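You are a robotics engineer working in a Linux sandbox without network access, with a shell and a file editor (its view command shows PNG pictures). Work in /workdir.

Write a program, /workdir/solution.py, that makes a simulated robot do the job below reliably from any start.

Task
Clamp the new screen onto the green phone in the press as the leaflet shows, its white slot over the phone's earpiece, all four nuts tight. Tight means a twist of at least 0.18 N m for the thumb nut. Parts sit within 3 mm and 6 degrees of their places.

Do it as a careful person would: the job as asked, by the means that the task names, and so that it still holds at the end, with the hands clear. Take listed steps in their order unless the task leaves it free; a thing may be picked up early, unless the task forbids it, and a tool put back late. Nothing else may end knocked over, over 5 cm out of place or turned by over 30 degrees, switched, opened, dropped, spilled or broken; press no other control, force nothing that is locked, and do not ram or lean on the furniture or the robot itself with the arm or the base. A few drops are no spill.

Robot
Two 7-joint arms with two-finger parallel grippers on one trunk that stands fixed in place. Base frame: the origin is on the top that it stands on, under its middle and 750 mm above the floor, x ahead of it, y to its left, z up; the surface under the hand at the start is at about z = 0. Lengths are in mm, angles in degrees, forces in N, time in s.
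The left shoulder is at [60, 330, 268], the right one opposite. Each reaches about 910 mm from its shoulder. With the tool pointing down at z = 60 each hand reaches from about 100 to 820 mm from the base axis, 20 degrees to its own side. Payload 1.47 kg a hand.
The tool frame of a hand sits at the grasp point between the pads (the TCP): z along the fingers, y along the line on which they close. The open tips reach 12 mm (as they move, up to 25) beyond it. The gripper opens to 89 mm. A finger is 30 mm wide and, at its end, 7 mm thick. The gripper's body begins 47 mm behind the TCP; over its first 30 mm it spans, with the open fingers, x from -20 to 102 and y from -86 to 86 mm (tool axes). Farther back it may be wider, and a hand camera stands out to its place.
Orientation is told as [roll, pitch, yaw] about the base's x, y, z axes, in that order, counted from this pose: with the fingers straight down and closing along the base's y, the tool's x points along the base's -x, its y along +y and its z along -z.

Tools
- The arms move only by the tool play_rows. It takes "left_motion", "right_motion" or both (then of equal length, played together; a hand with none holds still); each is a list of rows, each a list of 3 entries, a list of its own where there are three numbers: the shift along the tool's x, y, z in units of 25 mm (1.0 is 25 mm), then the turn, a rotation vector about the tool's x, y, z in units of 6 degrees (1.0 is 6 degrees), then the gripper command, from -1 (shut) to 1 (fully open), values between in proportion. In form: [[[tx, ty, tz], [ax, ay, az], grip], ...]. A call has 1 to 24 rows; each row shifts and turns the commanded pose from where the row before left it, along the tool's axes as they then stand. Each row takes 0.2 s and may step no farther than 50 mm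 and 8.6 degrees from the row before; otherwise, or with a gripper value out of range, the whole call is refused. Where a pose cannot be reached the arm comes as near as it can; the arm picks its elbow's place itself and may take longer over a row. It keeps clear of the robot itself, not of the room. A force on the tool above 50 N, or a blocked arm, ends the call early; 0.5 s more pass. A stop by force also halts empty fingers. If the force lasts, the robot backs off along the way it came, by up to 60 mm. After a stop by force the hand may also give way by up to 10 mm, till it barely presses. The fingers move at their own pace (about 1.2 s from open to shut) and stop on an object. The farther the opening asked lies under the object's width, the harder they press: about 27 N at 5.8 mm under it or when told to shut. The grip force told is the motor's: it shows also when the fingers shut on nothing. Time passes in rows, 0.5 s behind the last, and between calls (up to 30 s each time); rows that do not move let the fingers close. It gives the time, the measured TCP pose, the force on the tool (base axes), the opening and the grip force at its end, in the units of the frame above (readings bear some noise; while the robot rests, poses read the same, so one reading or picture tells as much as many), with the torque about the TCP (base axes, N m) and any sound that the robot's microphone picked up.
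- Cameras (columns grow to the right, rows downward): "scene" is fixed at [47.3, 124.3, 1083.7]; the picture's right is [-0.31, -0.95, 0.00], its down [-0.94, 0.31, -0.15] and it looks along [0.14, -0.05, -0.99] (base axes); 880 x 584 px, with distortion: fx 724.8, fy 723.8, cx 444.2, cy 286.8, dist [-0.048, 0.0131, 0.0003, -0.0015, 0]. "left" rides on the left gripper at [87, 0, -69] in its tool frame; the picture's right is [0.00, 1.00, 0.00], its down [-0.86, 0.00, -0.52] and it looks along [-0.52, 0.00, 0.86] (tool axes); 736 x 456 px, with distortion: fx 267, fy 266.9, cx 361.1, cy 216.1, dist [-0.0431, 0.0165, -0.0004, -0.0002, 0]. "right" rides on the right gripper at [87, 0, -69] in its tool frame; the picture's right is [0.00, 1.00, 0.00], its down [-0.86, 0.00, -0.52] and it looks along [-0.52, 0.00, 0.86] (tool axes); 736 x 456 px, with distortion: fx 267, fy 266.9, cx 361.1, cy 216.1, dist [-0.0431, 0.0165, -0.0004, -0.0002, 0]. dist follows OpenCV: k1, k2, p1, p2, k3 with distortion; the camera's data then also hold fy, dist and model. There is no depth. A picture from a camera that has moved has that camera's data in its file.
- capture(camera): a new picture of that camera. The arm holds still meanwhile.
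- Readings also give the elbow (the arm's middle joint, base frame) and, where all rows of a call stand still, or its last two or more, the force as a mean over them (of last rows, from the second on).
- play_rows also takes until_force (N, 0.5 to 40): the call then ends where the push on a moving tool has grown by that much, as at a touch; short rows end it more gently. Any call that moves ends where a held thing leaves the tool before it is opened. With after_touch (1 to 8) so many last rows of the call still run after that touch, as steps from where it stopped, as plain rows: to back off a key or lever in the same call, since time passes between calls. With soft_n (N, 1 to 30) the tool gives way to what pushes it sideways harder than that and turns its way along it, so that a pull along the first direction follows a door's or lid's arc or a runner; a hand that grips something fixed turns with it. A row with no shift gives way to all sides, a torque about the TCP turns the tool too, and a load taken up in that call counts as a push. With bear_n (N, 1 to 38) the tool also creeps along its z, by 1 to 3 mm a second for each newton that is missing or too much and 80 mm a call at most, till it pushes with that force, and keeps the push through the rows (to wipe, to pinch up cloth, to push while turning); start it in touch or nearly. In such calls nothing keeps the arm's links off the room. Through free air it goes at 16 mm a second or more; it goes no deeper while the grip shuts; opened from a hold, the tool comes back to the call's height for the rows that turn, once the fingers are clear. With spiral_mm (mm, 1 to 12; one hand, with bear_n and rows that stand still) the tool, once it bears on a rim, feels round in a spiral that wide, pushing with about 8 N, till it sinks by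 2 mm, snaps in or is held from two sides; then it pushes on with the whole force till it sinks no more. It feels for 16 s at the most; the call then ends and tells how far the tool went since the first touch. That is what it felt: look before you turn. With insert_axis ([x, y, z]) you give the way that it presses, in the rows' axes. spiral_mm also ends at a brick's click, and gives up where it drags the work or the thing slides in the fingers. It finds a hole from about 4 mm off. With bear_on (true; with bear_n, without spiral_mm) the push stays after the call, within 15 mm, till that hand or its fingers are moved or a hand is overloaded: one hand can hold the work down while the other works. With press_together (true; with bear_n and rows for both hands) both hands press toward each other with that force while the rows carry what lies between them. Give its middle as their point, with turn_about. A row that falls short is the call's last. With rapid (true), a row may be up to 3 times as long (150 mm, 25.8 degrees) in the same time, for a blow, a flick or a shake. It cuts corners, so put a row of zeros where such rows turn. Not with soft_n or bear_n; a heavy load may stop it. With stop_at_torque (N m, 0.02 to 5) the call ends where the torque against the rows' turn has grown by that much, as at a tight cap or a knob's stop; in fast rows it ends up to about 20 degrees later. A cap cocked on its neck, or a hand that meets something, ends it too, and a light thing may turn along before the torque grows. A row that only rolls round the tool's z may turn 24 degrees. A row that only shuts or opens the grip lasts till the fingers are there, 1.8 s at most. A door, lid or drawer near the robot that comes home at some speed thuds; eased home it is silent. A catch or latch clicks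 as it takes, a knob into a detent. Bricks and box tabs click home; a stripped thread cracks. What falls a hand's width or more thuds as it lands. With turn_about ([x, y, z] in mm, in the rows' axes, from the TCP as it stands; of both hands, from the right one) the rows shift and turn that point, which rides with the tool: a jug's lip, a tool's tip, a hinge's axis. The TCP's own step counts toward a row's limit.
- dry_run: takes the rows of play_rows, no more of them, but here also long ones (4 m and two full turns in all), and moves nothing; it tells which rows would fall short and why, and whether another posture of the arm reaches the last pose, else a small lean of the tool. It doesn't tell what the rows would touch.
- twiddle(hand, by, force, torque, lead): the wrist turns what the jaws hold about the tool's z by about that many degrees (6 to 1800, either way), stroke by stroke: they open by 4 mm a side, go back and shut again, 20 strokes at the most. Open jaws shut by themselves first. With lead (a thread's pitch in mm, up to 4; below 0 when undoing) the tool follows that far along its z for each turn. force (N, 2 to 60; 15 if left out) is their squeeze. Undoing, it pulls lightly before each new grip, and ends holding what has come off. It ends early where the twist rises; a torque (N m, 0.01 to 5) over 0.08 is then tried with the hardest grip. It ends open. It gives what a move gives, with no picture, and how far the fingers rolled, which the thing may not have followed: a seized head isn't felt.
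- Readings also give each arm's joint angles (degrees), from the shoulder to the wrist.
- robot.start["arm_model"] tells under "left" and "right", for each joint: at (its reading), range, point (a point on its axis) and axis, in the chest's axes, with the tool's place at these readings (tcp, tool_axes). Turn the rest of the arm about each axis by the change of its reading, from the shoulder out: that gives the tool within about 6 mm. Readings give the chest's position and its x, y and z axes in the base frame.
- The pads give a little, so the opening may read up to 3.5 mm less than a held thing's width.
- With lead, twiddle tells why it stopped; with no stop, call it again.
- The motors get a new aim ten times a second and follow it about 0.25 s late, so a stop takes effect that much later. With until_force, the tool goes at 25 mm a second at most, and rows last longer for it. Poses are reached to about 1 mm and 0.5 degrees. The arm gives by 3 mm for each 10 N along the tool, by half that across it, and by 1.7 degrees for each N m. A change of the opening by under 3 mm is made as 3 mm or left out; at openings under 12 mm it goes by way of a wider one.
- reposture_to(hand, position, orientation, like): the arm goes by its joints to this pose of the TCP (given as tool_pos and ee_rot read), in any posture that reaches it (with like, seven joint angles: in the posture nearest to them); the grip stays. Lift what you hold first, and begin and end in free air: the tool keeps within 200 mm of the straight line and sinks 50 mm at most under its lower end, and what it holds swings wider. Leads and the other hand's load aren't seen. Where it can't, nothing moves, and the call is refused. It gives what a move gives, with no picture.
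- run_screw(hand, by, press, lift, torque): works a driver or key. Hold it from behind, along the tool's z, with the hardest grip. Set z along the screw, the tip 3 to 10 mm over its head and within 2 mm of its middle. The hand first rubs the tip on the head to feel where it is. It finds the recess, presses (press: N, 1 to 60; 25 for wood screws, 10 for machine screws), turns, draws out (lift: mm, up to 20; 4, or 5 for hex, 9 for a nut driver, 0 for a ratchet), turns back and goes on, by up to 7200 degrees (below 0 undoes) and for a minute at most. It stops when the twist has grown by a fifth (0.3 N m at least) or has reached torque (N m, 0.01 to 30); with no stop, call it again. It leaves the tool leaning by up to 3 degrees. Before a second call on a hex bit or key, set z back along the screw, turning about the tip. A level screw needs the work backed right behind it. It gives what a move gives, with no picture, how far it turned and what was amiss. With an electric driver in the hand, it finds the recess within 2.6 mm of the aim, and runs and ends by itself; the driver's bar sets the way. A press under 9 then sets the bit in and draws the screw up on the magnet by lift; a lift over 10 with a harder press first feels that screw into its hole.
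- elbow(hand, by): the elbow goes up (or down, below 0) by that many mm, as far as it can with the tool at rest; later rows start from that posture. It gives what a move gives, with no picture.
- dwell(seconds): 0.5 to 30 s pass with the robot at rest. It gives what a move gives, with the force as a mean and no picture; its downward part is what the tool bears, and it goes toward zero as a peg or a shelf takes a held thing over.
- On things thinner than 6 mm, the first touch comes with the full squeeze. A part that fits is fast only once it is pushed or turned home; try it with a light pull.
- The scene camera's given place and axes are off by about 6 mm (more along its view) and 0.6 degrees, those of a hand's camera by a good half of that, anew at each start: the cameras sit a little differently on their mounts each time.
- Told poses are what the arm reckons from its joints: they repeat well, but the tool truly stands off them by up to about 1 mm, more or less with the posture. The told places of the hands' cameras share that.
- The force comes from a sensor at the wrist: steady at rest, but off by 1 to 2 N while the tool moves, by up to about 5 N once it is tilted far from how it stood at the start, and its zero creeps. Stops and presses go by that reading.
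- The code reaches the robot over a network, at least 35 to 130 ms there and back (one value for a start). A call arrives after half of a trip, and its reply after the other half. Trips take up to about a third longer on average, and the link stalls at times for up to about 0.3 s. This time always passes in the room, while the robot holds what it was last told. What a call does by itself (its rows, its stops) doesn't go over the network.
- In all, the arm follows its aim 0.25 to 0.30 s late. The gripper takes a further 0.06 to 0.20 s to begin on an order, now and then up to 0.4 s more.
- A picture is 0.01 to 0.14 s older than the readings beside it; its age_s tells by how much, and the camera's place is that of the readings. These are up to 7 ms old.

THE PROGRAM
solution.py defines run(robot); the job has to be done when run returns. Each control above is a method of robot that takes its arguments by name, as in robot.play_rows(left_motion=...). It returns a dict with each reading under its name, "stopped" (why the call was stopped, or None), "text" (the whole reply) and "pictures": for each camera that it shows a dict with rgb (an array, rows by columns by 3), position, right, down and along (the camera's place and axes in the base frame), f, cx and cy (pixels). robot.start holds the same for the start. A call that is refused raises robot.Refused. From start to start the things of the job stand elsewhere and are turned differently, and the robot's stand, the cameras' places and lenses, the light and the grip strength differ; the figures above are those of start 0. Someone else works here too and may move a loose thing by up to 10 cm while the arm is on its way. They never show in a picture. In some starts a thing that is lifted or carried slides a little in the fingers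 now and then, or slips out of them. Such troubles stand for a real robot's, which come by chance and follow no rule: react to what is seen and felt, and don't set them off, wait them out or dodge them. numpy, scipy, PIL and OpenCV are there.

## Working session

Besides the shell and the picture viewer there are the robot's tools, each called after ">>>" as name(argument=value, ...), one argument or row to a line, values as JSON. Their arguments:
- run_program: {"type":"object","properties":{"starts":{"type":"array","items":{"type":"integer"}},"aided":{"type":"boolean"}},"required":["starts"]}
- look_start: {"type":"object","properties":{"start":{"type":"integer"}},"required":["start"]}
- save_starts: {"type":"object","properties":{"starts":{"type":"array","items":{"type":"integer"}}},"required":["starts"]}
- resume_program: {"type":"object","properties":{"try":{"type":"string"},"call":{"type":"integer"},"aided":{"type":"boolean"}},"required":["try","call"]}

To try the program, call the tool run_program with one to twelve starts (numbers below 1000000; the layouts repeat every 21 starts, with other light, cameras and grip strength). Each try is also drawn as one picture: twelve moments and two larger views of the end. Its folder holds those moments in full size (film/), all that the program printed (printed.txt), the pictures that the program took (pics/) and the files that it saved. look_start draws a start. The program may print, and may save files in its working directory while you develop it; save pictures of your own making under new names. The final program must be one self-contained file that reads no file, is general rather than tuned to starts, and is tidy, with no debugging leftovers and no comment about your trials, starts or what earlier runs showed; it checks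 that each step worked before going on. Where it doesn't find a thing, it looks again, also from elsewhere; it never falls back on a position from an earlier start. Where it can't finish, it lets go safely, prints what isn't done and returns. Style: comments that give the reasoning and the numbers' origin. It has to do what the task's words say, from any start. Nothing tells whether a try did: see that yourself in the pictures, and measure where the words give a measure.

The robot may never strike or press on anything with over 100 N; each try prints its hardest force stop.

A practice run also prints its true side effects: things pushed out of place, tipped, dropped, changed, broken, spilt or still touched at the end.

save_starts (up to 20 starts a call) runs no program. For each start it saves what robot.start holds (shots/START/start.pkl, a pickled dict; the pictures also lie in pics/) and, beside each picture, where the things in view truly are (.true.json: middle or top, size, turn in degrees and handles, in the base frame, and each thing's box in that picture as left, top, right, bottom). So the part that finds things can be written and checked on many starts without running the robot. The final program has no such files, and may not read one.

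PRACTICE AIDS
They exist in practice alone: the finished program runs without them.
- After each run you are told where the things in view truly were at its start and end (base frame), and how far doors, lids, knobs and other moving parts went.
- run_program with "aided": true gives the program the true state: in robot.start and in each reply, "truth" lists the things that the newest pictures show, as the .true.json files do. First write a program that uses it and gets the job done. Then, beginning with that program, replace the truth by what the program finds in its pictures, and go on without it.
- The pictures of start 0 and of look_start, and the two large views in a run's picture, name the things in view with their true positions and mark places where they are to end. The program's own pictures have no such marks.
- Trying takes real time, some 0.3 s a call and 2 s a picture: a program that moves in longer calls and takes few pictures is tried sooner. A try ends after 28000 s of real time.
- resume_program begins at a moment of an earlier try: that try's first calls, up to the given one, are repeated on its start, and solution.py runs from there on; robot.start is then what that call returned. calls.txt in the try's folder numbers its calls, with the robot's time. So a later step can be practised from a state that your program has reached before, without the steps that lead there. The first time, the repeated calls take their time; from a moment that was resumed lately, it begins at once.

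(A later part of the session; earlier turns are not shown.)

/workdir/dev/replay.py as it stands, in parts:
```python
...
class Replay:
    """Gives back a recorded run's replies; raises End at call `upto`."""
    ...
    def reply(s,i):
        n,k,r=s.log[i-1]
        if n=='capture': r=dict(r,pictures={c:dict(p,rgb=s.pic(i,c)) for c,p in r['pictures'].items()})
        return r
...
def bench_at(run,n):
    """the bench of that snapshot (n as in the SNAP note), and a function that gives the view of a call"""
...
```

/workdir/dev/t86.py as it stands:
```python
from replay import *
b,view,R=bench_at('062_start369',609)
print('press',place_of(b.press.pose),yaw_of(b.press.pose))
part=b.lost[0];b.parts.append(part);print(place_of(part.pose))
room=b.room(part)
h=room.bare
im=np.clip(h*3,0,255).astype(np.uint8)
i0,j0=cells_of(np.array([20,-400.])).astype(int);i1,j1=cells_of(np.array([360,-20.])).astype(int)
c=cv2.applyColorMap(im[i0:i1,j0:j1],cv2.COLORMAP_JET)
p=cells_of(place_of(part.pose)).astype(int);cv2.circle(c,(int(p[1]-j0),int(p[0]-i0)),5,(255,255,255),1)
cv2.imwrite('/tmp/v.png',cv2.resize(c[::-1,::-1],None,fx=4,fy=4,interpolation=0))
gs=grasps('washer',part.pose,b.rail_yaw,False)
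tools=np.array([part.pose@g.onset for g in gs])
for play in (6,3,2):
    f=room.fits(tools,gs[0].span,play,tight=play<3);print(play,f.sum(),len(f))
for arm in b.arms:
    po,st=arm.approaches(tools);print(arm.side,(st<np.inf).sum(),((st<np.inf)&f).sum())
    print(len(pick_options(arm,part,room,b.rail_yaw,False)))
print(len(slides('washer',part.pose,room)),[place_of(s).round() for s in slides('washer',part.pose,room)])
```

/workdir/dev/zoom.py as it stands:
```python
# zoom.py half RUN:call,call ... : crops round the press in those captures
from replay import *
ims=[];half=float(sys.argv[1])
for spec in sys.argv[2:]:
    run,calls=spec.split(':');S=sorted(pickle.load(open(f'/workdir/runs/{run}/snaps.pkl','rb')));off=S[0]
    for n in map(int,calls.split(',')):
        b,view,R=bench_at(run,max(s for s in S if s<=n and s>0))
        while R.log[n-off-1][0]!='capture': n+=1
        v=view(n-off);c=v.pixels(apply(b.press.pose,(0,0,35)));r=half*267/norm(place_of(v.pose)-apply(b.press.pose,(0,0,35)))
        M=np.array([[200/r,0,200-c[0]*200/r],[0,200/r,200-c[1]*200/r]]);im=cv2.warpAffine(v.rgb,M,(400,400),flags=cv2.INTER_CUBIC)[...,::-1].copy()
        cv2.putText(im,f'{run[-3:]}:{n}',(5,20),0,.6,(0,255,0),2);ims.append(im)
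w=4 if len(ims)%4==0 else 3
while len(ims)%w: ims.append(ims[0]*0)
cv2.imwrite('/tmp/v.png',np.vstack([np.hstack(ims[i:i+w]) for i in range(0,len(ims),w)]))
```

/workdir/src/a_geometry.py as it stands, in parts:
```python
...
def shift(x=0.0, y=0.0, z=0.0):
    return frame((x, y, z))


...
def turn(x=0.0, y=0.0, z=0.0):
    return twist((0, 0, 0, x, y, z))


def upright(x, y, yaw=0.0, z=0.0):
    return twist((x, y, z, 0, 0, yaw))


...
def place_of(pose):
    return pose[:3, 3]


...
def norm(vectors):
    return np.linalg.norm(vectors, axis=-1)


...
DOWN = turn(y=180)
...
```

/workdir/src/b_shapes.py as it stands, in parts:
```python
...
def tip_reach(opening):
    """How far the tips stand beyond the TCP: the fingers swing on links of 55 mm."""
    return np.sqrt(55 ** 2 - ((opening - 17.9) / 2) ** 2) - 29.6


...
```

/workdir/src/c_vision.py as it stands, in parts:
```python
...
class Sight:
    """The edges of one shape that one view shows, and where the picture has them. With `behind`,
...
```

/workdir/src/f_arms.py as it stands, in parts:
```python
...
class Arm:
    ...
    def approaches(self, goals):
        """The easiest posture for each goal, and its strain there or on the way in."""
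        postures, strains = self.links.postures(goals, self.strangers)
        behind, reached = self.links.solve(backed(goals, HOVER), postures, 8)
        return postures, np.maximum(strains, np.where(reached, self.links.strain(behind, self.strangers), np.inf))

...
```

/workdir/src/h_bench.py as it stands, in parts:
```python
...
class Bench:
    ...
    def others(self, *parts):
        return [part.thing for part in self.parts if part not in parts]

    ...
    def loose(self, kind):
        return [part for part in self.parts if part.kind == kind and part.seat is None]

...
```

View /tmp/v.png

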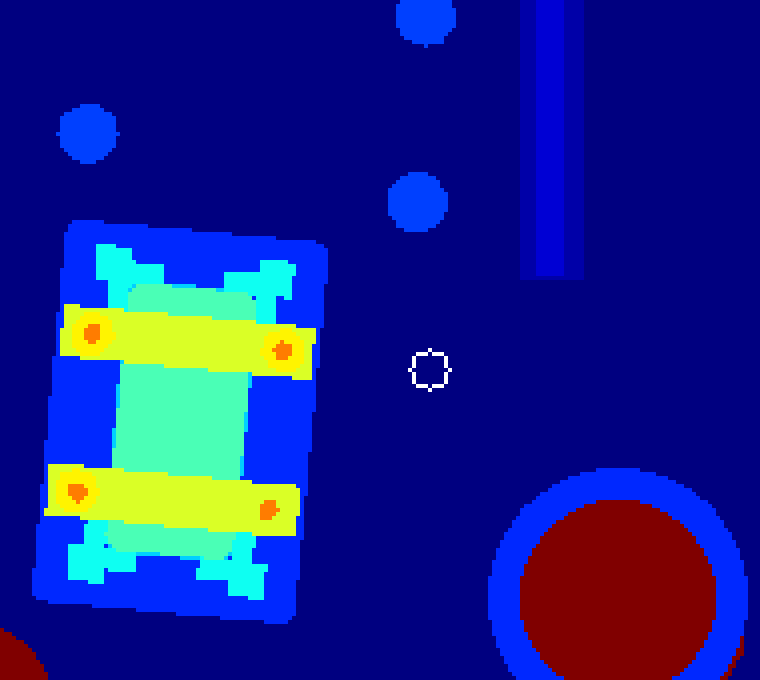

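```bash
cd /workdir/dev; export OMP_NUM_THREADS=1; sed -n 1,90p ../src/g_plans.py; cat >> t86.py <<'EOF'
for lean in (0,10,15,20,30,45):
    tools=np.array([upright(*place_of(part.pose)[:2],yaw,1)@DOWN@turn(y=s*lean)@shift(z=-tip_reach(18)) for yaw in range(0,360,15) for s in (1,-1)])
    print(lean,[(np.round(np.sort(arm.approaches(tools)[1])[:3],1)) for arm in b.arms])
EOF
python3 t86.py | tail -6
```

```text
# --------------------------------------------------------------------------------------
# Plans: which hand takes a part, by which grasp, and along which way it is carried.
# --------------------------------------------------------------------------------------

WIDTH = {'stop': 32, 'pad': 62, 'phone': 64, 'screen': 61, 'plate': 62, 'bar': 24, 'washer': 20, 'nut': 28}
# The parts that are stacked between the stops, and all the long flat ones.
STACK = ('pad', 'phone', 'screen', 'plate')
FLAT = (*STACK, 'bar')
# How high the fingertips are over a part's underside. The screen and the washers are so thin that
# the tips reach past them, beside the stand and the rail.
TIPS = {'stop': 4.0, 'pad': 1.5, 'phone': 1.5, 'screen': -2.7, 'plate': 2.0, 'bar': 2.5, 'washer': -1.5, 'nut': 4.0}
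# The fingers close on the middle of a part's sides, or of a nut's rim.
GRIP_HEIGHT = {**{kind: height / 2 for kind, height in HEIGHT.items()}, 'nut': 11.0}
# A carried part stays this high: over every loose thing (19 mm), and over the studs at the press.
CARRY, OVER_STUDS = 28.0, STUD_TOP + 9
# The height at which a part that comes down first meets the press: a peg, the stops or the studs.
ENTRY = {'stop': PEG_TOP, **dict.fromkeys(STACK, BASE_TOP + HEIGHT['stop']), **dict.fromkeys(('bar', 'washer', 'nut'), STUD_TOP)}
# The studs are M8, and a nut that is set on one stands this far over its seat.
PITCH, THREAD = 1.25, 8.5


class Part:
    def __init__(self, kind, pose):
        self.kind, self.pose = kind, pose
        # `fast` is for a screen that was rubbed into its rim, a nut that proved tight, and a stop that was checked at last.
        self.seat, self.snug, self.fast = None, False, False
        # How often it was laid down and pushed, and whether it has proved to lie so that it can't be grasped.
        self.relays, self.pushes, self.stubborn = 0, 0, False

    @property
    def thing(self):
        return SHAPES[self.kind], self.pose


# `tool` and `width` tell how a part is held, `onset` and `span` how the fingers close on it: the same, unless it swings as they do.
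Grasp = collections.namedtuple('Grasp', 'tool width onset span cost plain bearing')
Pick = collections.namedtuple('Pick', 'cost key grasp opening posture')
Plan = collections.namedtuple('Plan', 'cost key arm part grasp opening posture goal seat')


def drop_gap(kind):
    """Tips that reach past a thin part stop short of what it is laid on, and it falls the rest."""
    return {'screen': 5.0, 'washer': 2.0}.get(kind, 0.0)


def tipped(pose):
    """Whether a part lies on its side or its head; from under 40 degrees a nut falls back on its foot."""
    return pose[2, 2] < np.cos(np.radians(40))


def on_support(kind, pose):
    return kind in LEVELS and abs(pose[2, 3] - LEVELS[kind][0]) < 0.01 and lean_of(pose) < 0.1


def propped(kind, pose):
    """Whether a part has fallen on something, or leans on it."""
    return not on_support(kind, pose) and (lean_of(pose) > 2 or lowest_point(kind, pose) > 1)


def lowest_tip(tips, width):
    """The height of the fingers' lowest corner, `tips` being the pose of the point between their ends."""
    return apply(tips, at_height(oblong(30, width + 15), 0))[:, 2].min()


def pinches(kind, pose, rail_yaw, past):
    """Where the fingers can close on a part, as (x, y, yaw, width, cost, the leans allowed) in its own frame."""
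    # A leaning pad holds a thin part by one corner only.
    most = 60 if HEIGHT[kind] > 10 else 30 if HEIGHT[kind] > 5 else 0
    leans = range(-most, most + 1, 15)
    if kind == 'stop':
        # In line with an arm, from its end to the socket's outer face; across the corners; and across an
        # arm's end, where the fingers have to keep off the other arm: set back, or leaning in from outside.
        return [(-3.5, -8, 90, 32, 0, leans), (-8, -3.5, 0, 32, 0, leans),
                (-4, -4, 45, 33.9, 1, leans), (-11.5, -11.5, 135, 35.4, 1.5, leans),
                (-3.5, -27, 0, 9, 2.5, (0,)), (-27, -3.5, 90, 9, 2.5, (0,)),
                (-3.5, -19, 0, 9, 1, (45, 60)), (-19, -3.5, 90, 9, 1, (-45, -60))]
    if kind == 'screen' and not past:
        # The pads end 1.5 mm short of the tips. On a flat top only a corner of them gets down to the
        # screen's edge, as the tips are rounded there; and a corner holds it only at its middle.
        return [(0, 0, 90, WIDTH[kind], -1, (30, -30)), (0, 0, 90, WIDTH[kind], 1, (15, -15, 45, -45)),
                *((x, 0, 90, WIDTH[kind], 5 * (lean_of(pose) < 3), (0,)) for x in (0, 25, -25))]
    if kind not in ('washer', 'nut'):
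        return [(x, 0, 90, WIDTH[kind], abs(x) / 12, leans) for x in (0, 10, -10, 25, -25, 42, -42, 56, -56)]
    level = np.degrees(np.arctan2(pose[2, 1], pose[2, 0])) + 90
    if lean_of(pose) > 40:
        yaws = [level]
    elif on_support(kind, pose):
        yaws = [rail_yaw - yaw_of(pose) + 90]
0 [array([inf, inf, inf]), array([inf, inf, inf])]
10 [array([7.3, 7.4, 7.4]), array([0., 0., 0.])]
15 [array([3.9, 3.9, 4.1]), array([0., 0., 0.])]
20 [array([1.3, 1.3, 1.4]), array([0., 0., 0.])]
30 [array([0.2, 0.3, 0.3]), array([0. , 0. , 0.1])]
45 [array([0., 0., 0.]), array([0.1, 0.1, 0.1])]
```

```bash
cd /workdir/dev; cat resume.py; cat build.sh; ls -t e*.py | head -3; cat $(ls -t e*.py | head -1); cat ../src/j_errand.py
```

```text
# resume.py RUN_startS CALL [exp.py] : builds solution.py that goes on from that snapshot (exp.py defines resumed(bench))
import sys,pickle,base64,glob
S=pickle.load(open(f'/workdir/runs/{sys.argv[1]}/snaps.pkl','rb'));n=int(sys.argv[2])
exp=open(sys.argv[3]).read() if len(sys.argv)>3 else 'def resumed(bench):\n    assemble(bench)\n'
src=''.join(open(f).read() for f in sorted(glob.glob('/workdir/src/*.py')))
open('/workdir/solution.py','w').write(src+open('/workdir/dev/tail.py').read().replace('#RESUME',f'_BASE, _DATA = {n}, {base64.b64encode(S[n])!r}\n'+exp))
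#!/bin/bash
# build.sh dev [inject-dict] -> with logging; build.sh -> final (note() lines removed)
cd /workdir
if [ "$1" = dev ]; then cat src/*.py dev/tail.py | sed "s/^#INJECT/INJECT = dict($2)/" > solution.py
else cat src/*.py | grep -v '^ *note(' > solution.py; fi
python3 -m py_compile solution.py && wc -l solution.py
e_up.py
e69.py
e68.py
def resumed(bench):
    _undone = Job.undone
    Job.undone = lambda self: (u for u in _undone(self) if u == ('stop', True))
    assemble(bench)


# --------------------------------------------------------------------------------------
# One part's trip.
# --------------------------------------------------------------------------------------

class Errand:
    """Fetches a part by a plan and sets it down. `held` is the part's pose in the tool frame."""

    def __init__(self, planner, plan):
        self.planner, self.bench, self.plan = planner, planner.bench, plan
        self.arm, self.part, self.kind, self.width = plan.arm, plan.part, plan.part.kind, plan.grasp.width
        self.held, self.way = inverse(plan.grasp.tool), None

    @property
    def in_hand(self):
        """The pads give, so a part reads up to 3.5 mm narrow; empty fingers go on to 8 mm under it."""
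        return self.width - 4.5 < self.arm.opening < self.plan.grasp.span + 2.5 and self.arm.asked < self.width

    @property
    def goal(self):
        """The plan's goal, as the press was last seen."""
        if self.plan.seat is None:
            return self.plan.goal
        return min((pose for seat, pose in self.bench.goals(self.kind) if seat == self.plan.seat),
                   key=lambda pose: apart(pose, self.plan.goal)[1])

    def tool_for(self, pose, lift=0.0):
        return raised(pose, lift) @ inverse(self.held)

    def height_left(self):
        return (self.arm.pose @ self.held)[2, 3] - self.goal[2, 3]

    def run(self):
        try:
            self.fetch()
            self.carry()
            self.set_down()
        except OutOfReach:
            raise
        except Setback:
            self.abandon()
            self.bench.lose(self.part)
            raise

    def fetch(self):
        bench, arm, part, onset = self.bench, self.arm, self.part, self.plan.grasp.onset
        bench.use(arm)
        arm.set_opening(self.plan.opening)
        arm.travel(backed(part.pose @ onset, HOVER), self.plan.posture, bench.room())
        bench.follow(part, arm.look(), whole=True)
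        self.way = self.planner.way_for(self.plan)
        if self.way is None or not arm.can_follow([part.pose @ onset, *self.way, self.tool_for(self.goal)]):
            raise OutOfReach(f'the {arm.side} arm could not carry the {self.kind} that way')
        arm.move(backed(part.pose @ onset, 24))
        bench.follow(part, arm.look())
        arm.move(part.pose @ onset, step=4, until_force=6)
        if self.plan.grasp.bearing:
            self.pinch_up()
        else:
            arm.set_opening(self.width - 8)
        note('grip', arm.opening - self.width, arm.reading('wrist_force'))
        if not self.in_hand:
            raise Setback(f'the fingers did not get hold of the {self.kind}')
        if self.plan.seat is not None:
            # Closing has pushed the part to the middle, so its place in the hand is measured now.
            view = arm.look()
            part.pose = frame(view.tool[:3, 1] * -(inverse(view.tool) @ part.pose @ self.plan.grasp.tool)[1, 3]) @ part.pose
            bench.follow(part, view)
            self.held = inverse(view.tool) @ part.pose

    def pinch_up(self):
        """The tool's height is known to a millimetre, which is too little for a thin part on a flat top.
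        So the tips bear on the top while they close."""
        arm = self.arm
        arm.set_opening(self.width + 4)
        arm.press([arm.aim] * 8, 6)
        arm.asked = self.width - 8
        arm.press([arm.aim] * 5, 6)

    def check_grip(self):
        if not self.in_hand:
            raise Setback(f'the {self.kind} slipped out of the fingers')

    def look(self):
        """Measures the part in the fingers, and the press under it."""
        self.check_grip()
        view = self.arm.look()
        pose, agree = fit_edges(self.kind, view.tool @ self.held, [view], (), (2, 2, 1, 4, 4, 2), (9, *CLOSE))
        slide = untwist(inverse(view.tool @ self.held) @ pose)
        note('held', slide, agree)
        # One view tells a part's place to about a mm, its height to two, and its tilt to two degrees.
        if agree < 0.25 or norm(slide[:2]) > 2.5 or abs(slide[2]) > 3 or norm(slide[3:5]) > 4:
            self.held = inverse(view.tool) @ pose
            raise Setback(f'the {self.kind} has slid in the fingers')
        if norm(slide[:2]) > 1.3:
            self.held = self.held @ shift(*slide[:2])
        self.part.pose = view.tool @ self.held
        self.bench.follow_press(view)

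    def carry(self):
        self.arm.move(*self.way)
        self.check_grip()
        if self.plan.seat is not None:
            self.look()

    def lower(self, height, force, step):
        """Goes down to that height over the goal, or till something touches; tells how much height is left.

        A stop takes a quarter of a second to act, and adds 4 N for each mm of the rows' length.
        """
        self.arm.attempt(self.tool_for(self.goal, height), step=step, until_force=force)
        note('down', untwist(inverse(self.goal) @ self.arm.pose @ self.held)[:3], self.arm.reading('wrist_force'), bool(self.arm.readings['stopped']))
        self.check_grip()
        return self.height_left()

    def feel_round(self, force, width):
        self.arm.press([self.arm.aim] * 2, force, spiral_mm=width)
        note('spiral', untwist(inverse(self.goal) @ self.arm.pose @ self.held)[:3], self.arm.readings['stopped'])

    def line_up(self):
        """Holds the part just over where it will meet the press; tells how high that is over its seat."""
        entry = ENTRY[self.kind] - SEATS[self.kind][0][2]
        self.arm.move(self.tool_for(self.goal, entry + 5), step=15)
        self.look()
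        self.arm.move(self.tool_for(self.goal, entry + 1.5))
        return entry

    def drop_in(self):
        """The stops' chamfers lead a flat part in; once past them, it may drop the rest."""
        entry, gap = self.line_up(), drop_gap(self.kind)
        return any(self.lower(gap or -1.5, force, 3) < gap + 2.5 for force in (5, 10, 15)) or self.height_left() < entry - 4

    def slip_on(self):
        """The pegs and studs end in a narrow tip of 2 mm, and a part often lands on the step under it. Pushed
        hard there, it would tilt in the fingers and jam; so it comes down gently and feels round for the way."""
        entry, gap = self.line_up(), drop_gap(self.kind)
        past, home = entry - 6, gap + 4
        for force, width in ((3, 2), (4, 3), (6, 4), (0, 0)):
            if self.height_left() < past + 1 or self.lower(past, 2, 0.7) < past + 1:
                self.lower(gap or -1.5, 5, 1.5)
            if self.height_left() < home:
                return True
            if force:
                self.feel_round(force + 2 * (self.kind != 'washer'), width)
        return False

    def screw_on(self):
        """Sets a nut on its stud and runs it down by five turns, which is not quite home: one nut alone would tip its bar up."""
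        for again in range(3):
            self.line_up()
            if self.lower(THREAD - 4, 2, 0.7) > THREAD + 0.7 or again:
                self.feel_round(3, 2)
            place = place_of(inverse(self.goal) @ self.arm.pose @ self.held)
            if norm(place[:2]) < 2.5 and place[2] > THREAD - 5 and catch_thread(self.arm, self.held) and self.in_hand:
                self.part.pose = raised(self.goal, THREAD - 1 - turn_nut(self.arm, 1800, SNUG, 20)[0] * PITCH / 360)
                return True
        return False

    def set_down(self):
        bench, arm, part, seat = self.bench, self.arm, self.part, self.plan.seat
        righted = seat is None and (tipped(part.pose) or lean_of(self.goal) > 1)
        if seat is None:
            self.lower(-1.5, 4, 3)
            part.pose, part.relays = raised(self.goal, -lowest_point(self.kind, self.goal)), part.relays + 1
        elif not {'nut': self.screw_on, 'stop': self.slip_on, 'bar': self.slip_on, 'washer': self.slip_on}.get(self.kind, self.drop_in)():
            raise Setback(f'the {self.kind} does not go into its place')
        elif self.kind != 'nut':
            part.pose = self.goal
        self.withdraw()
        if righted:
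            return bench.lose(part)
        view = arm.look()
        if seat is not None:
            bench.follow_press(view)
            pose, agree = fit_edges(self.kind, part.pose, [view], bench.others(part), (1.5, 1.5, 1.5, 2, 2, 2), CLOSE)
            note('placed', untwist(inverse(part.pose) @ pose), agree)
            if agree < 0.45 or bench.seat_of(self.kind, pose) != seat:
                raise Setback(f'the {self.kind} does not sit in its place')
        if seat is None or self.kind == 'phone':
            bench.follow(part, view, whole=True)
        part.seat = seat

    def withdraw(self):
        """Lets go and draws back; near the other arm, the robot may stop the hand short."""
        self.arm.set_opening(max(self.arm.asked, self.arm.opening + 10 if self.in_hand else self.width + 10))
        self.arm.attempt(backed(self.arm.aim, HOVER))

    def abandon(self):
        """Lays a part that is still held on the table, lets go and gets the hand clear."""
        planner, arm, part = self.planner, self.arm, self.part
        arm.aim = arm.pose
        if self.in_hand:
            height = OVER_STUDS if apart(arm.aim, self.bench.press.pose)[0] < 200 else CARRY
            free = arm.attempt(raised(arm.aim, max(height - (arm.aim @ self.held)[2, 3], 0)), step=3, until_force=12)
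            part.pose = arm.aim @ self.held
            grasp = self.plan.grasp._replace(tool=inverse(self.held), onset=inverse(self.held))
            picks = {arm: [Pick(0, (), grasp, self.width, arm.joints)]}
            plan = next(filter(None, map(planner.first_workable, planner.table_plans(part, picks))), None) if free else None
            note('LAY DOWN', plan and place_of(plan.goal))
            if plan:
                arm.attempt(*planner.way_for(plan))
            if self.in_hand:
                arm.attempt(raised(arm.aim, -5 - lowest_point(self.kind, arm.aim @ self.held)), step=3, until_force=4)
        if arm.asked < self.width:
            part.pose = arm.pose @ self.held
        self.withdraw()
```

```bash
cd /workdir; awk '$1>=495 && $1<=640' runs/062_start367/notes.txt | grep -v SNAP | cut -c1-130; awk '$1>=374 && $1<=390' runs/062_start364/notes.txt | cut -c1-130; grep -h -A1 " grip " runs/062_start36*/notes.txt | grep -A1 -E "grip .* [4-9]\.[0-9]\]" | grep follow | awk '{print $(NF-1)}' | sort -n | tr '\n' ' '
```

```text
502 follow [-0.05 -0.22 0.00] 0.87 0.00
505 follow [0.12 0.01 0.00] 0.77 0
509 grip -0.40 [-1.8 -2.1 5.8]
510 follow [0.00 0.00 0.00] 0.00 0
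512 LAY DOWN [436 270 0.00]
516 SETBACK the washer is not where it was
528 sightings [0.82 436 269 0.00 0.00] [0.82 436 269 0.00 0.00] [0.80 436 269 0.00 0.00]
528 REFOUND washer [436 269 0.00] 0.00 None 0.82 []
528 PLAN washer left [436 269 0.00] 0 1.1 0.00 0.00 [9.1 7.7 0.06 148 -0.01 25 11.0]
532 follow [-0.20 0.05 -0.00] 0.81 0.00
535 follow [0.31 -0.04 -0.00] 0.74 0
539 grip -0.10 [-1.1 -0.90 5.2]
540 follow [0.36 1.0 -0.00] 0.65 0
542 held [-0.19 -0.25 -0.07 -0.25 0.43 -0.00] 0.65
542 press [-0.60 -0.12 0.09] -0.12 0.59
544 held [-0.19 -0.37 -0.10 0.63 0.95 0.00] 0.74
544 press [0.01 0.09 0.01] -0.36 0.60
546 down [0.39 -0.56 6.9] [-0.10 0.10 0.70] False
547 down [0.25 -0.25 1.3] [0.00 -0.20 0.80] False
550 press [-0.05 0.15 -0.05] -0.73 0.67
550 placed [-0.22 -0.11 -0.07 0.06 -0.21 -0.00] 0.59
550 PLAN washer left [409 237 0.00] None 6.1 0.00 0.00 [14.9 6.3 -0.02 150 0.01 24 -1.1]
555 follow [0.14 0.50 0.00] 0.87 0.00
558 follow [-0.14 -0.38 0.00] 0.83 0
561 grip -0.80 [-0.20 0.70 7.6]
563 down [0.29 0.02 -0.08] [-0.60 -0.20 1.8] True
566 follow [0.72 -1.2 0.00] 0.91 0.00
566 PLAN washer right [429 247 0.00] 1 0.83 0.00 0.00 [59 57 -2.0 63 1.9 59 -93]
575 follow [-0.32 -0.31 0.00] 0.81 0.00
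578 follow [-0.43 0.04 0.00] 1.0 0
582 grip -0.80 [-2.3 -2.4 6.3]
583 follow [0.00 0.00 0.00] 0.00 0
585 LAY DOWN [430 248 0.00]
589 SETBACK the washer is not where it was
597 sightings [0.86 429 248 0.00 0.00] [0.84 429 248 0.00 0.00] [0.84 429 248 0.00 0.00]
597 REFOUND washer [429 248 0.00] 0.00 None 0.86 []
597 PLAN washer right [429 248 0.00] 1 1.8 0.00 0.00 [58 58 -1.6 63 1.5 59 -99]
601 follow [0.07 -0.28 0.00] 0.79 0.00
604 follow [0.08 -0.18 0.00] 1.0 0
608 grip -1.5 [-1.7 -1.7 6.9]
609 follow [0.00 0.00 0.00] 0.00 0
611 LAY DOWN None
615 SETBACK the washer is not where it was
623 sightings [0.84 429 248 0.00 0.00] [0.84 429 248 0.00 0.00] [0.84 429 248 0.00 0.00]
623 REFOUND washer [429 248 0.00] 0.00 None 0.84 []
623 PLAN washer left [429 248 0.00] 1 2.1 0.00 0.00 [12.4 7.2 0.08 148 -0.02 25 -11.6]
631 follow [-0.20 -0.30 -0.00] 0.83 0.00
634 follow [-0.08 0.21 -0.00] 0.76 0
638 grip -1.5 [-0.90 -1.3 5.3]
639 follow [0.06 0.32 -0.00] 0.44 0
374 follow [0.20 -0.01 0.00] 0.89 0.00
377 follow [-0.39 -0.11 0.00] 0.77 0
381 grip -0.80 [-0.40 0.20 5.9]
382 follow [0.13 -0.67 0.00] 0.00 0
384 LAY DOWN [454 330 0.00]
388 SETBACK the washer is not where it was
388 SNAP 388
0.00 0.00 0.00 0.00 0.40 0.44 0.45 0.47 0.47 0.50 0.53 0.57 0.57 0.57 0.57 0.57 0.60 0.60 0.60 0.60 0.65 0.65 0.65 0.65 0.67 0.68 0.68 0.68 0.70 0.70 0.70 0.71 0.72 0.75 0.75 0.76 0.78 0.78 0.82 0.85 
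```

```bash
cd /workdir; export OMP_NUM_THREADS=1; python3 dev/zoom.py 70 062_start367:510,583,609,639,540 | tail -2; cat src/c_vision.py | sed -n 95,256p
```

```text
            self.cache.update(colours(*cv2.split(self.tints - self.mount.wood)))
        return self.cache[name] / np.float32(255)

    def seek_colour(self, kind, press, blank):
        """Makes the colour 'sought' that of a kind, the stricter one where the view shows the press, and none where blank."""
        plain = self.colour(COLOUR[kind])
        own = self.colour(kind) if kind in self.cache else plain
        self.cache['sought'] = as_bytes(np.where(self.cover(press) > 0, own, np.maximum(own, plain)) * ~blank)


def colours(red, blue, bright):
    """Sorts tints that are taken relative to the table's wood, which undoes a camera's colour cast.

    As (red, blue) the stuffs lie at: yellow plastic and brass (0, -1.4), the pad (1.5, 0), the bars (-2, 1.9), the
    press (-0.85, 0.8), the phone's shell (-1.25, 0.3), and all that is white, grey or black (-0.45, 0.6). The
    thresholds run about midway between them. Brass that glares drifts to (-0.55, 0), and the wood's
    grain runs out to (0.18, -0.32).
    """
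    grain = np.clip((0.18 * red - 0.32 * blue) / 0.135, -0.3, 1)
    wood = ramp(np.hypot(red - 0.18 * grain, blue + 0.32 * grain), 0.32, 0.18)
    # Light and dark are judged against the wood nearby, since the lighting is uneven.
    bright = bright - cv2.blur(wood * bright, (101, 101)) / (cv2.blur(wood, (101, 101)) + 0.05)
    grey = ramp(np.hypot(red + 0.55, blue - 0.7), 0.6, 0.4)
    teal = grey * ramp(red, -0.55, -0.7) * ramp(bright, -2.0, -1.4)
    orange = ramp(red, 0.35, 0.55) * ramp(red, 1.3, 1.1) * ramp(blue, 0.0, -0.2)
    neutral, dark = grey * ramp(red, -0.8, -0.62), ramp(bright, -1.0, -1.6)
    found = {
        'wood': wood,
        'yellow': ramp(-blue - 1.2 * np.clip(red, -0.55, 0), 0.42, 0.75) * ramp(red, 0.9, 0.6),
        'red': ramp(red, 0.8, 1.15) * ramp(blue, -0.6, -0.35),
        'blue': ramp(blue, 1.1, 1.45),
        'teal': teal,
        'orange': orange,
        'dark': grey * dark,
        'light': grey * ramp(bright, -1.5, -0.9),
        'white': grey * ramp(red, -0.7, -0.55) * ramp(bright, -0.5, 0.2),
        'grey': np.maximum(grey, orange),
        # On the press, the grey parts have to be told from its base and from each other. Glass may glare.
        'phone': np.maximum.reduce([neutral, orange, ramp(np.hypot(red + 1.25, blue - 0.3), 0.4, 0.25)]),
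        'screen': neutral * (1 + dark) / 2,
        'plate': neutral * (1 - dark),
        # In the shade of the bars a washer is no brighter than the wood.
        'washer': grey * ramp(red, -0.65, -0.5) * ramp(bright, -0.9, -0.4),
    }
    return {name: as_bytes(share) for name, share in found.items()}


def as_bytes(share):
    """A share from 0 to 1 in steps of 1/255; the many maps of a survey would otherwise take some 200 MB."""
    return (255 * share + 0.5).astype(np.uint8)


def fill(mask, pixels):
    cv2.fillConvexPoly(mask, cv2.convexHull((16 * pixels).round().astype(np.int32)), 1, shift=4)


def sample(image, pixels, outside=0.0, smooth=cv2.INTER_LINEAR):
    """The image's values at an array of pixel places of two dimensions."""
    return cv2.remap(image, pixels.astype(np.float32), None, smooth,
                     borderMode=cv2.BORDER_CONSTANT, borderValue=(outside,) * 4)


def hidden_by(things, eye, points):
    hidden = np.zeros(len(points), bool)
    for shape, pose in things:
        back = inverse(pose)
        hidden |= shape.hides(apply(back, eye), apply(back, points))
    return hidden


class Sight:
    """The edges of one shape that one view shows, and where the picture has them. With `behind`,
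    only those that this thing would hide if it were there."""

    def __init__(self, view, shape, pose, others=(), behind=None):
        self.view = view
        eye = place_of(view.pose)
        own_eye = apply(inverse(pose), eye)
        edges = shape.edges
        toward = unit(own_eye - edges[:, :3])
        facing1, facing2 = (toward * edges[:, 6:9]).sum(1), (toward * edges[:, 9:12]).sum(1)
        shows = ((facing1 > 0) != (facing2 > 0)) | ((edges[:, 12] > 0) & (np.maximum(facing1, facing2) > 0))
        edges = edges[shows]
        points = apply(pose, edges[:, :3])
        clear = ~shape.hides(own_eye, edges[:, :3]) | (edges[:, 6:9] == edges[:, 9:12]).all(1)
        total = clear.sum()
        clear &= view.within(view.pixels(points)) & ~hidden_by([view.hand, *others], eye, points)
        self.share = clear.sum() / max(total, 1)
        if behind:
            clear &= hidden_by([behind], eye, points)
        self.points, self.ways = edges[clear, :3], edges[clear, 3:6]
        self.weight = np.zeros(len(self.points))

    def seek(self, pose, camera, reach):
        """Finds each sample's edge in the picture, at most `reach` pixels across from it."""
        view = self.view
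        pixels = view.pixels(apply(pose, self.points), camera)
        along = unit(view.pixels(apply(pose, self.points + 0.1 * self.ways), camera) - pixels)
        self.across = along[:, ::-1] * (-1, 1)
        steps = np.arange(-reach - 1, reach + 1.01, 0.5)
        lines = pixels[:, None] + self.across[:, None] * steps[:, None]
        profile = sum(sample(view.light, lines + k * along[:, None], smooth=cv2.INTER_CUBIC) for k in (-1, 0, 1)) / 3
        # The step in the light, relative to the light there: about 1 for a plain edge.
        slope = norm(profile[:, 2:] - profile[:, :-2]) * 4 / (abs(profile.mean((1, 2)))[:, None] + 0.006) ** 0.75
        before, here, after, steps = slope[:, :-2], slope[:, 1:-1], slope[:, 2:], steps[2:-2]
        merit = np.where((here >= before) & (here > after), here * np.exp(-(steps / reach) ** 2), 0)
        best = np.arange(len(merit)), merit.argmax(1)
        bend = np.minimum(before[best] - 2 * here[best] + after[best], -1e-6)
        offset = steps[best[1]] + 0.25 * (before[best] - after[best]) / bend
        strength = np.where(merit[best] > 0, here[best], 0)
        self.weight = np.where(strength > 0.3, np.minimum(strength / 1.5, 1), 0)
        self.found = pixels + self.across * np.clip(offset, -reach, reach)[:, None]

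    def misses(self, pose, camera):
        return ((self.view.pixels(apply(pose, self.points), camera) - self.found) * self.across).sum(1)


def adjust(sights, poses, spread, reaches):
    """Finds the numbers x for which the shapes' edges lie best on the pictures' edges.

    poses(x) gives a (shape's pose, camera's pose) for each sight. `spread` is how far each
    number is expected to be from zero; zero holds it. The search narrows through `reaches`.
    """
    spread = np.array(spread, float)
    x, free = np.zeros(len(spread)), np.flatnonzero(spread)
    used = [k for k, sight in enumerate(sights) if len(sight.points)]

    def misses(x):
        pairs = poses(x)
        return np.concatenate([sights[k].misses(*pairs[k]) for k in used])

    for reach in reaches if used else ():
        pairs = poses(x)
        for k in used:
            sights[k].seek(*pairs[k], reach)
        trust = np.concatenate([sights[k].weight for k in used]) ** 2
        miss = misses(x)
        slopes = np.array([(misses(x + 0.01 * np.eye(len(x))[i]) - miss) / 0.01 for i in free]).T
        step = np.zeros(len(free))
        for _ in range(5):
            # Cauchy weights shed the samples that found another edge. A sample counts as good to a
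            # pixel only, because neighbouring samples share their errors.
            weight = trust / (1 + ((miss + slopes @ step) / (reach / 4)) ** 2)
            prior = spread[free] ** -2.0
            step = -np.linalg.solve(slopes.T @ (slopes * weight[:, None]) + np.diag(prior),
                                    slopes.T @ (weight * miss) + prior * x[free])
        x[free] += step
    return x


def hits(sights, pose):
    """For each sample of the edges in view, whether the picture has it within a pixel of its place."""
    found = []
    for sight in sights:
        if len(sight.points):
            sight.seek(pose, None, 2.0)
            found.extend((sight.weight > 0) & (abs(sight.misses(pose, None)) < 0.9))
    return found


def agreement(sights, pose):
    return np.mean(hits(sights, pose) or 0.0)
```

View /tmp/v.png

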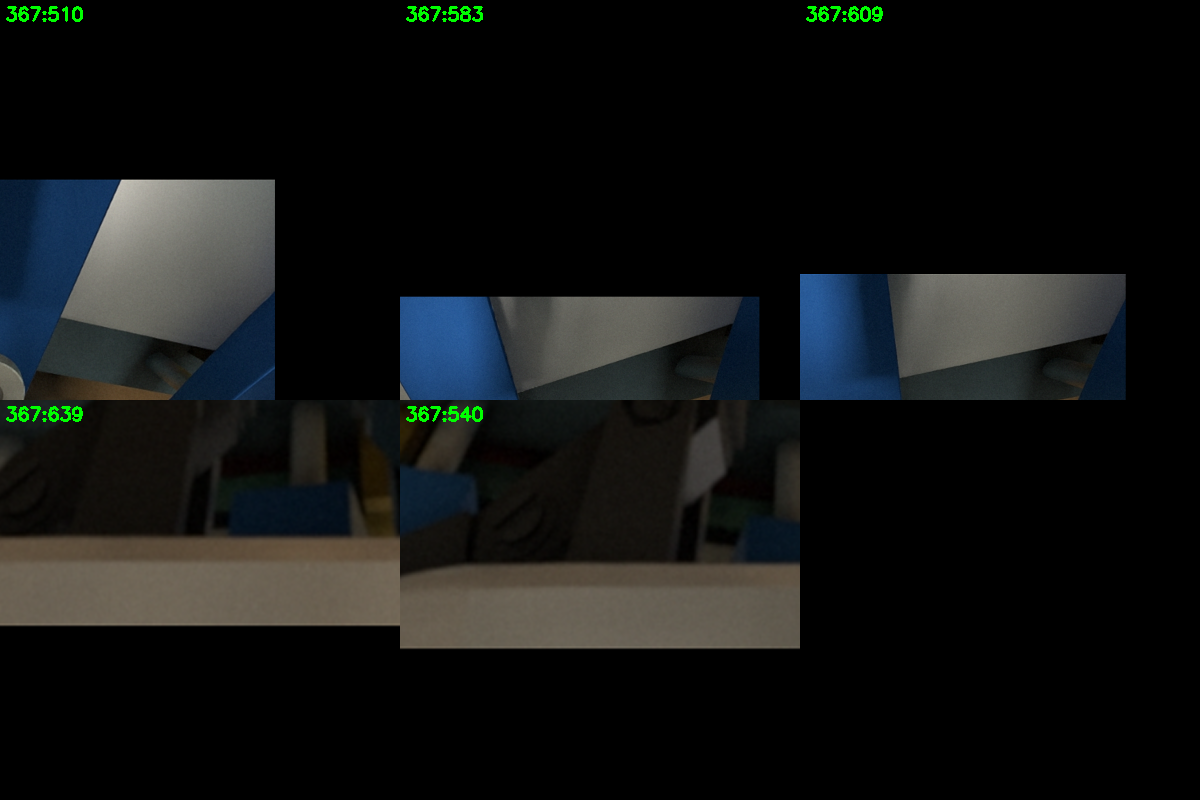

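```bash
cd /workdir/dev; export OMP_NUM_THREADS=1; cat > t87.py <<'EOF'
from replay import *
ims=[]
for run,n in [('062_start367',510),('062_start367',583),('062_start367',609),('062_start364',382)]:
    R=Replay(run);r=R.reply(n);ims.append(list(r['pictures'].values())[0]['rgb'][...,::-1])
cv2.imwrite('/tmp/v.png',np.vstack([np.hstack(ims[:2]),np.hstack(ims[2:])]))
EOF
python3 t87.py
```

```text
(no output)
```

View /tmp/v.png

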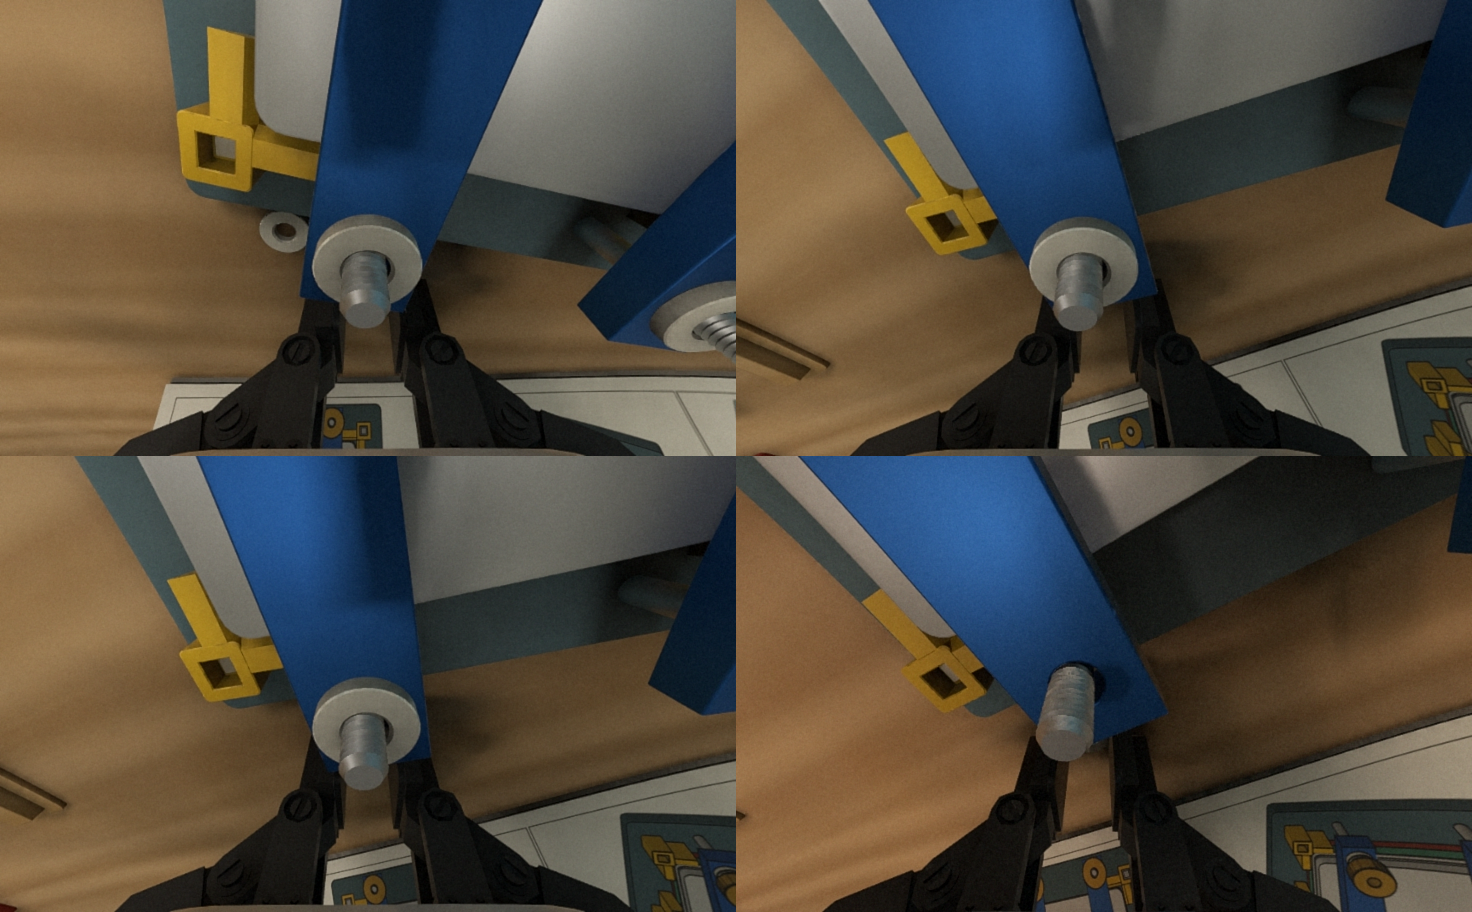

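```bash
cd /workdir/dev; export OMP_NUM_THREADS=1; cat > t88.py <<'EOF'
from replay import *
import re
for run in ['062_start367','062_start364','062_start366']:
    L=[l.split() for l in open(f'/workdir/runs/{run}/notes.txt')]
    snap=None
    for i,l in enumerate(L):
        if len(l)<3: continue
        if l[1]=='SNAP': snap=int(l[2])
        if l[1]=='PLAN': plan=l
        if l[1]=='grip' and L[i+1][1]=='follow' and (plan[2]=='washer' or run.endswith('6')):
            b,view,R=bench_at(run,snap);v=view(int(L[i+1][0]))
            xy=np.array([float(plan[4][1:]),float(plan[5])])
            c=[p for p in b.loose(plan[2])]
            if not c: continue
            part=min(c,key=lambda p:norm(place_of(p.pose)[:2]-xy))
            s=Sight(v,*part.thing,b.others(part))
            print(run[-3:],l[0],plan[2],'share %.2f n %d'%(s.share,len(s.points)),L[i+1][-2],end=' | ')
    print()
EOF
python3 t88.py
```

```text
367 320 washer share 0.81 n 43 0.72 | 367 340 washer share 0.75 n 40 0.72 | 367 360 washer share 0.78 n 42 0.78 | 367 383 washer share 0.74 n 40 0.60 | 367 403 washer share 0.74 n 40 0.62 | 367 426 washer share 0.69 n 37 0.57 | 367 466 washer share 0.80 n 43 0.47 | 367 509 washer share 0.00 n 0 0.00 | 367 539 washer share 0.74 n 40 0.65 | 367 582 washer share 0.00 n 0 0.00 | 367 608 washer share 0.00 n 0 0.00 | 367 638 washer share 0.63 n 34 0.44 | 367 664 washer share 0.83 n 44 0.70 | 
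364 322 washer share 0.75 n 40 0.75 | 364 342 washer share 0.75 n 40 0.78 | 364 381 washer share 0.15 n 8 0.00 | 364 404 washer share 0.81 n 43 0.75 | 364 427 washer share 0.81 n 43 0.47 | 364 447 washer share 0.81 n 43 0.68 | 364 470 washer share 0.70 n 37 0.60 | 364 493 washer share 0.81 n 43 0.70 | 364 533 washer share 0.75 n 40 0.57 | 364 555 washer share 0.55 n 29 0.67 | 364 594 washer share 0.81 n 43 0.75 | 364 639 washer share 0.75 n 40 0.50 | 364 705 washer share 0.75 n 40 0.68 | 
366 49 stop share 0.80 n 103 0.75 | 366 70 stop share 0.80 n 94 0.78 | 366 94 stop share 0.81 n 105 0.81 | 366 135 stop share 0.79 n 92 0.78 | 366 157 pad share 0.88 n 72 0.67 | 366 195 phone share 0.95 n 159 0.90 | 366 213 screen share 0.90 n 80 0.59 | 366 242 plate share 0.89 n 74 0.83 | 366 261 bar share 0.88 n 74 0.82 | 366 282 bar share 0.88 n 74 0.88 | 366 301 washer share 0.81 n 43 0.60 | 366 324 washer share 0.75 n 40 0.68 | 366 347 washer share 0.70 n 37 0.68 | 366 367 washer share 0.81 n 43 0.60 | 366 390 washer share 0.81 n 43 0.57 | 366 413 washer share 0.75 n 40 0.70 | 366 436 washer share 0.74 n 40 0.65 | 366 459 washer share 0.81 n 44 0.65 | 366 486 washer share 0.69 n 37 0.57 | 366 506 washer share 0.80 n 43 0.70 | 
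```

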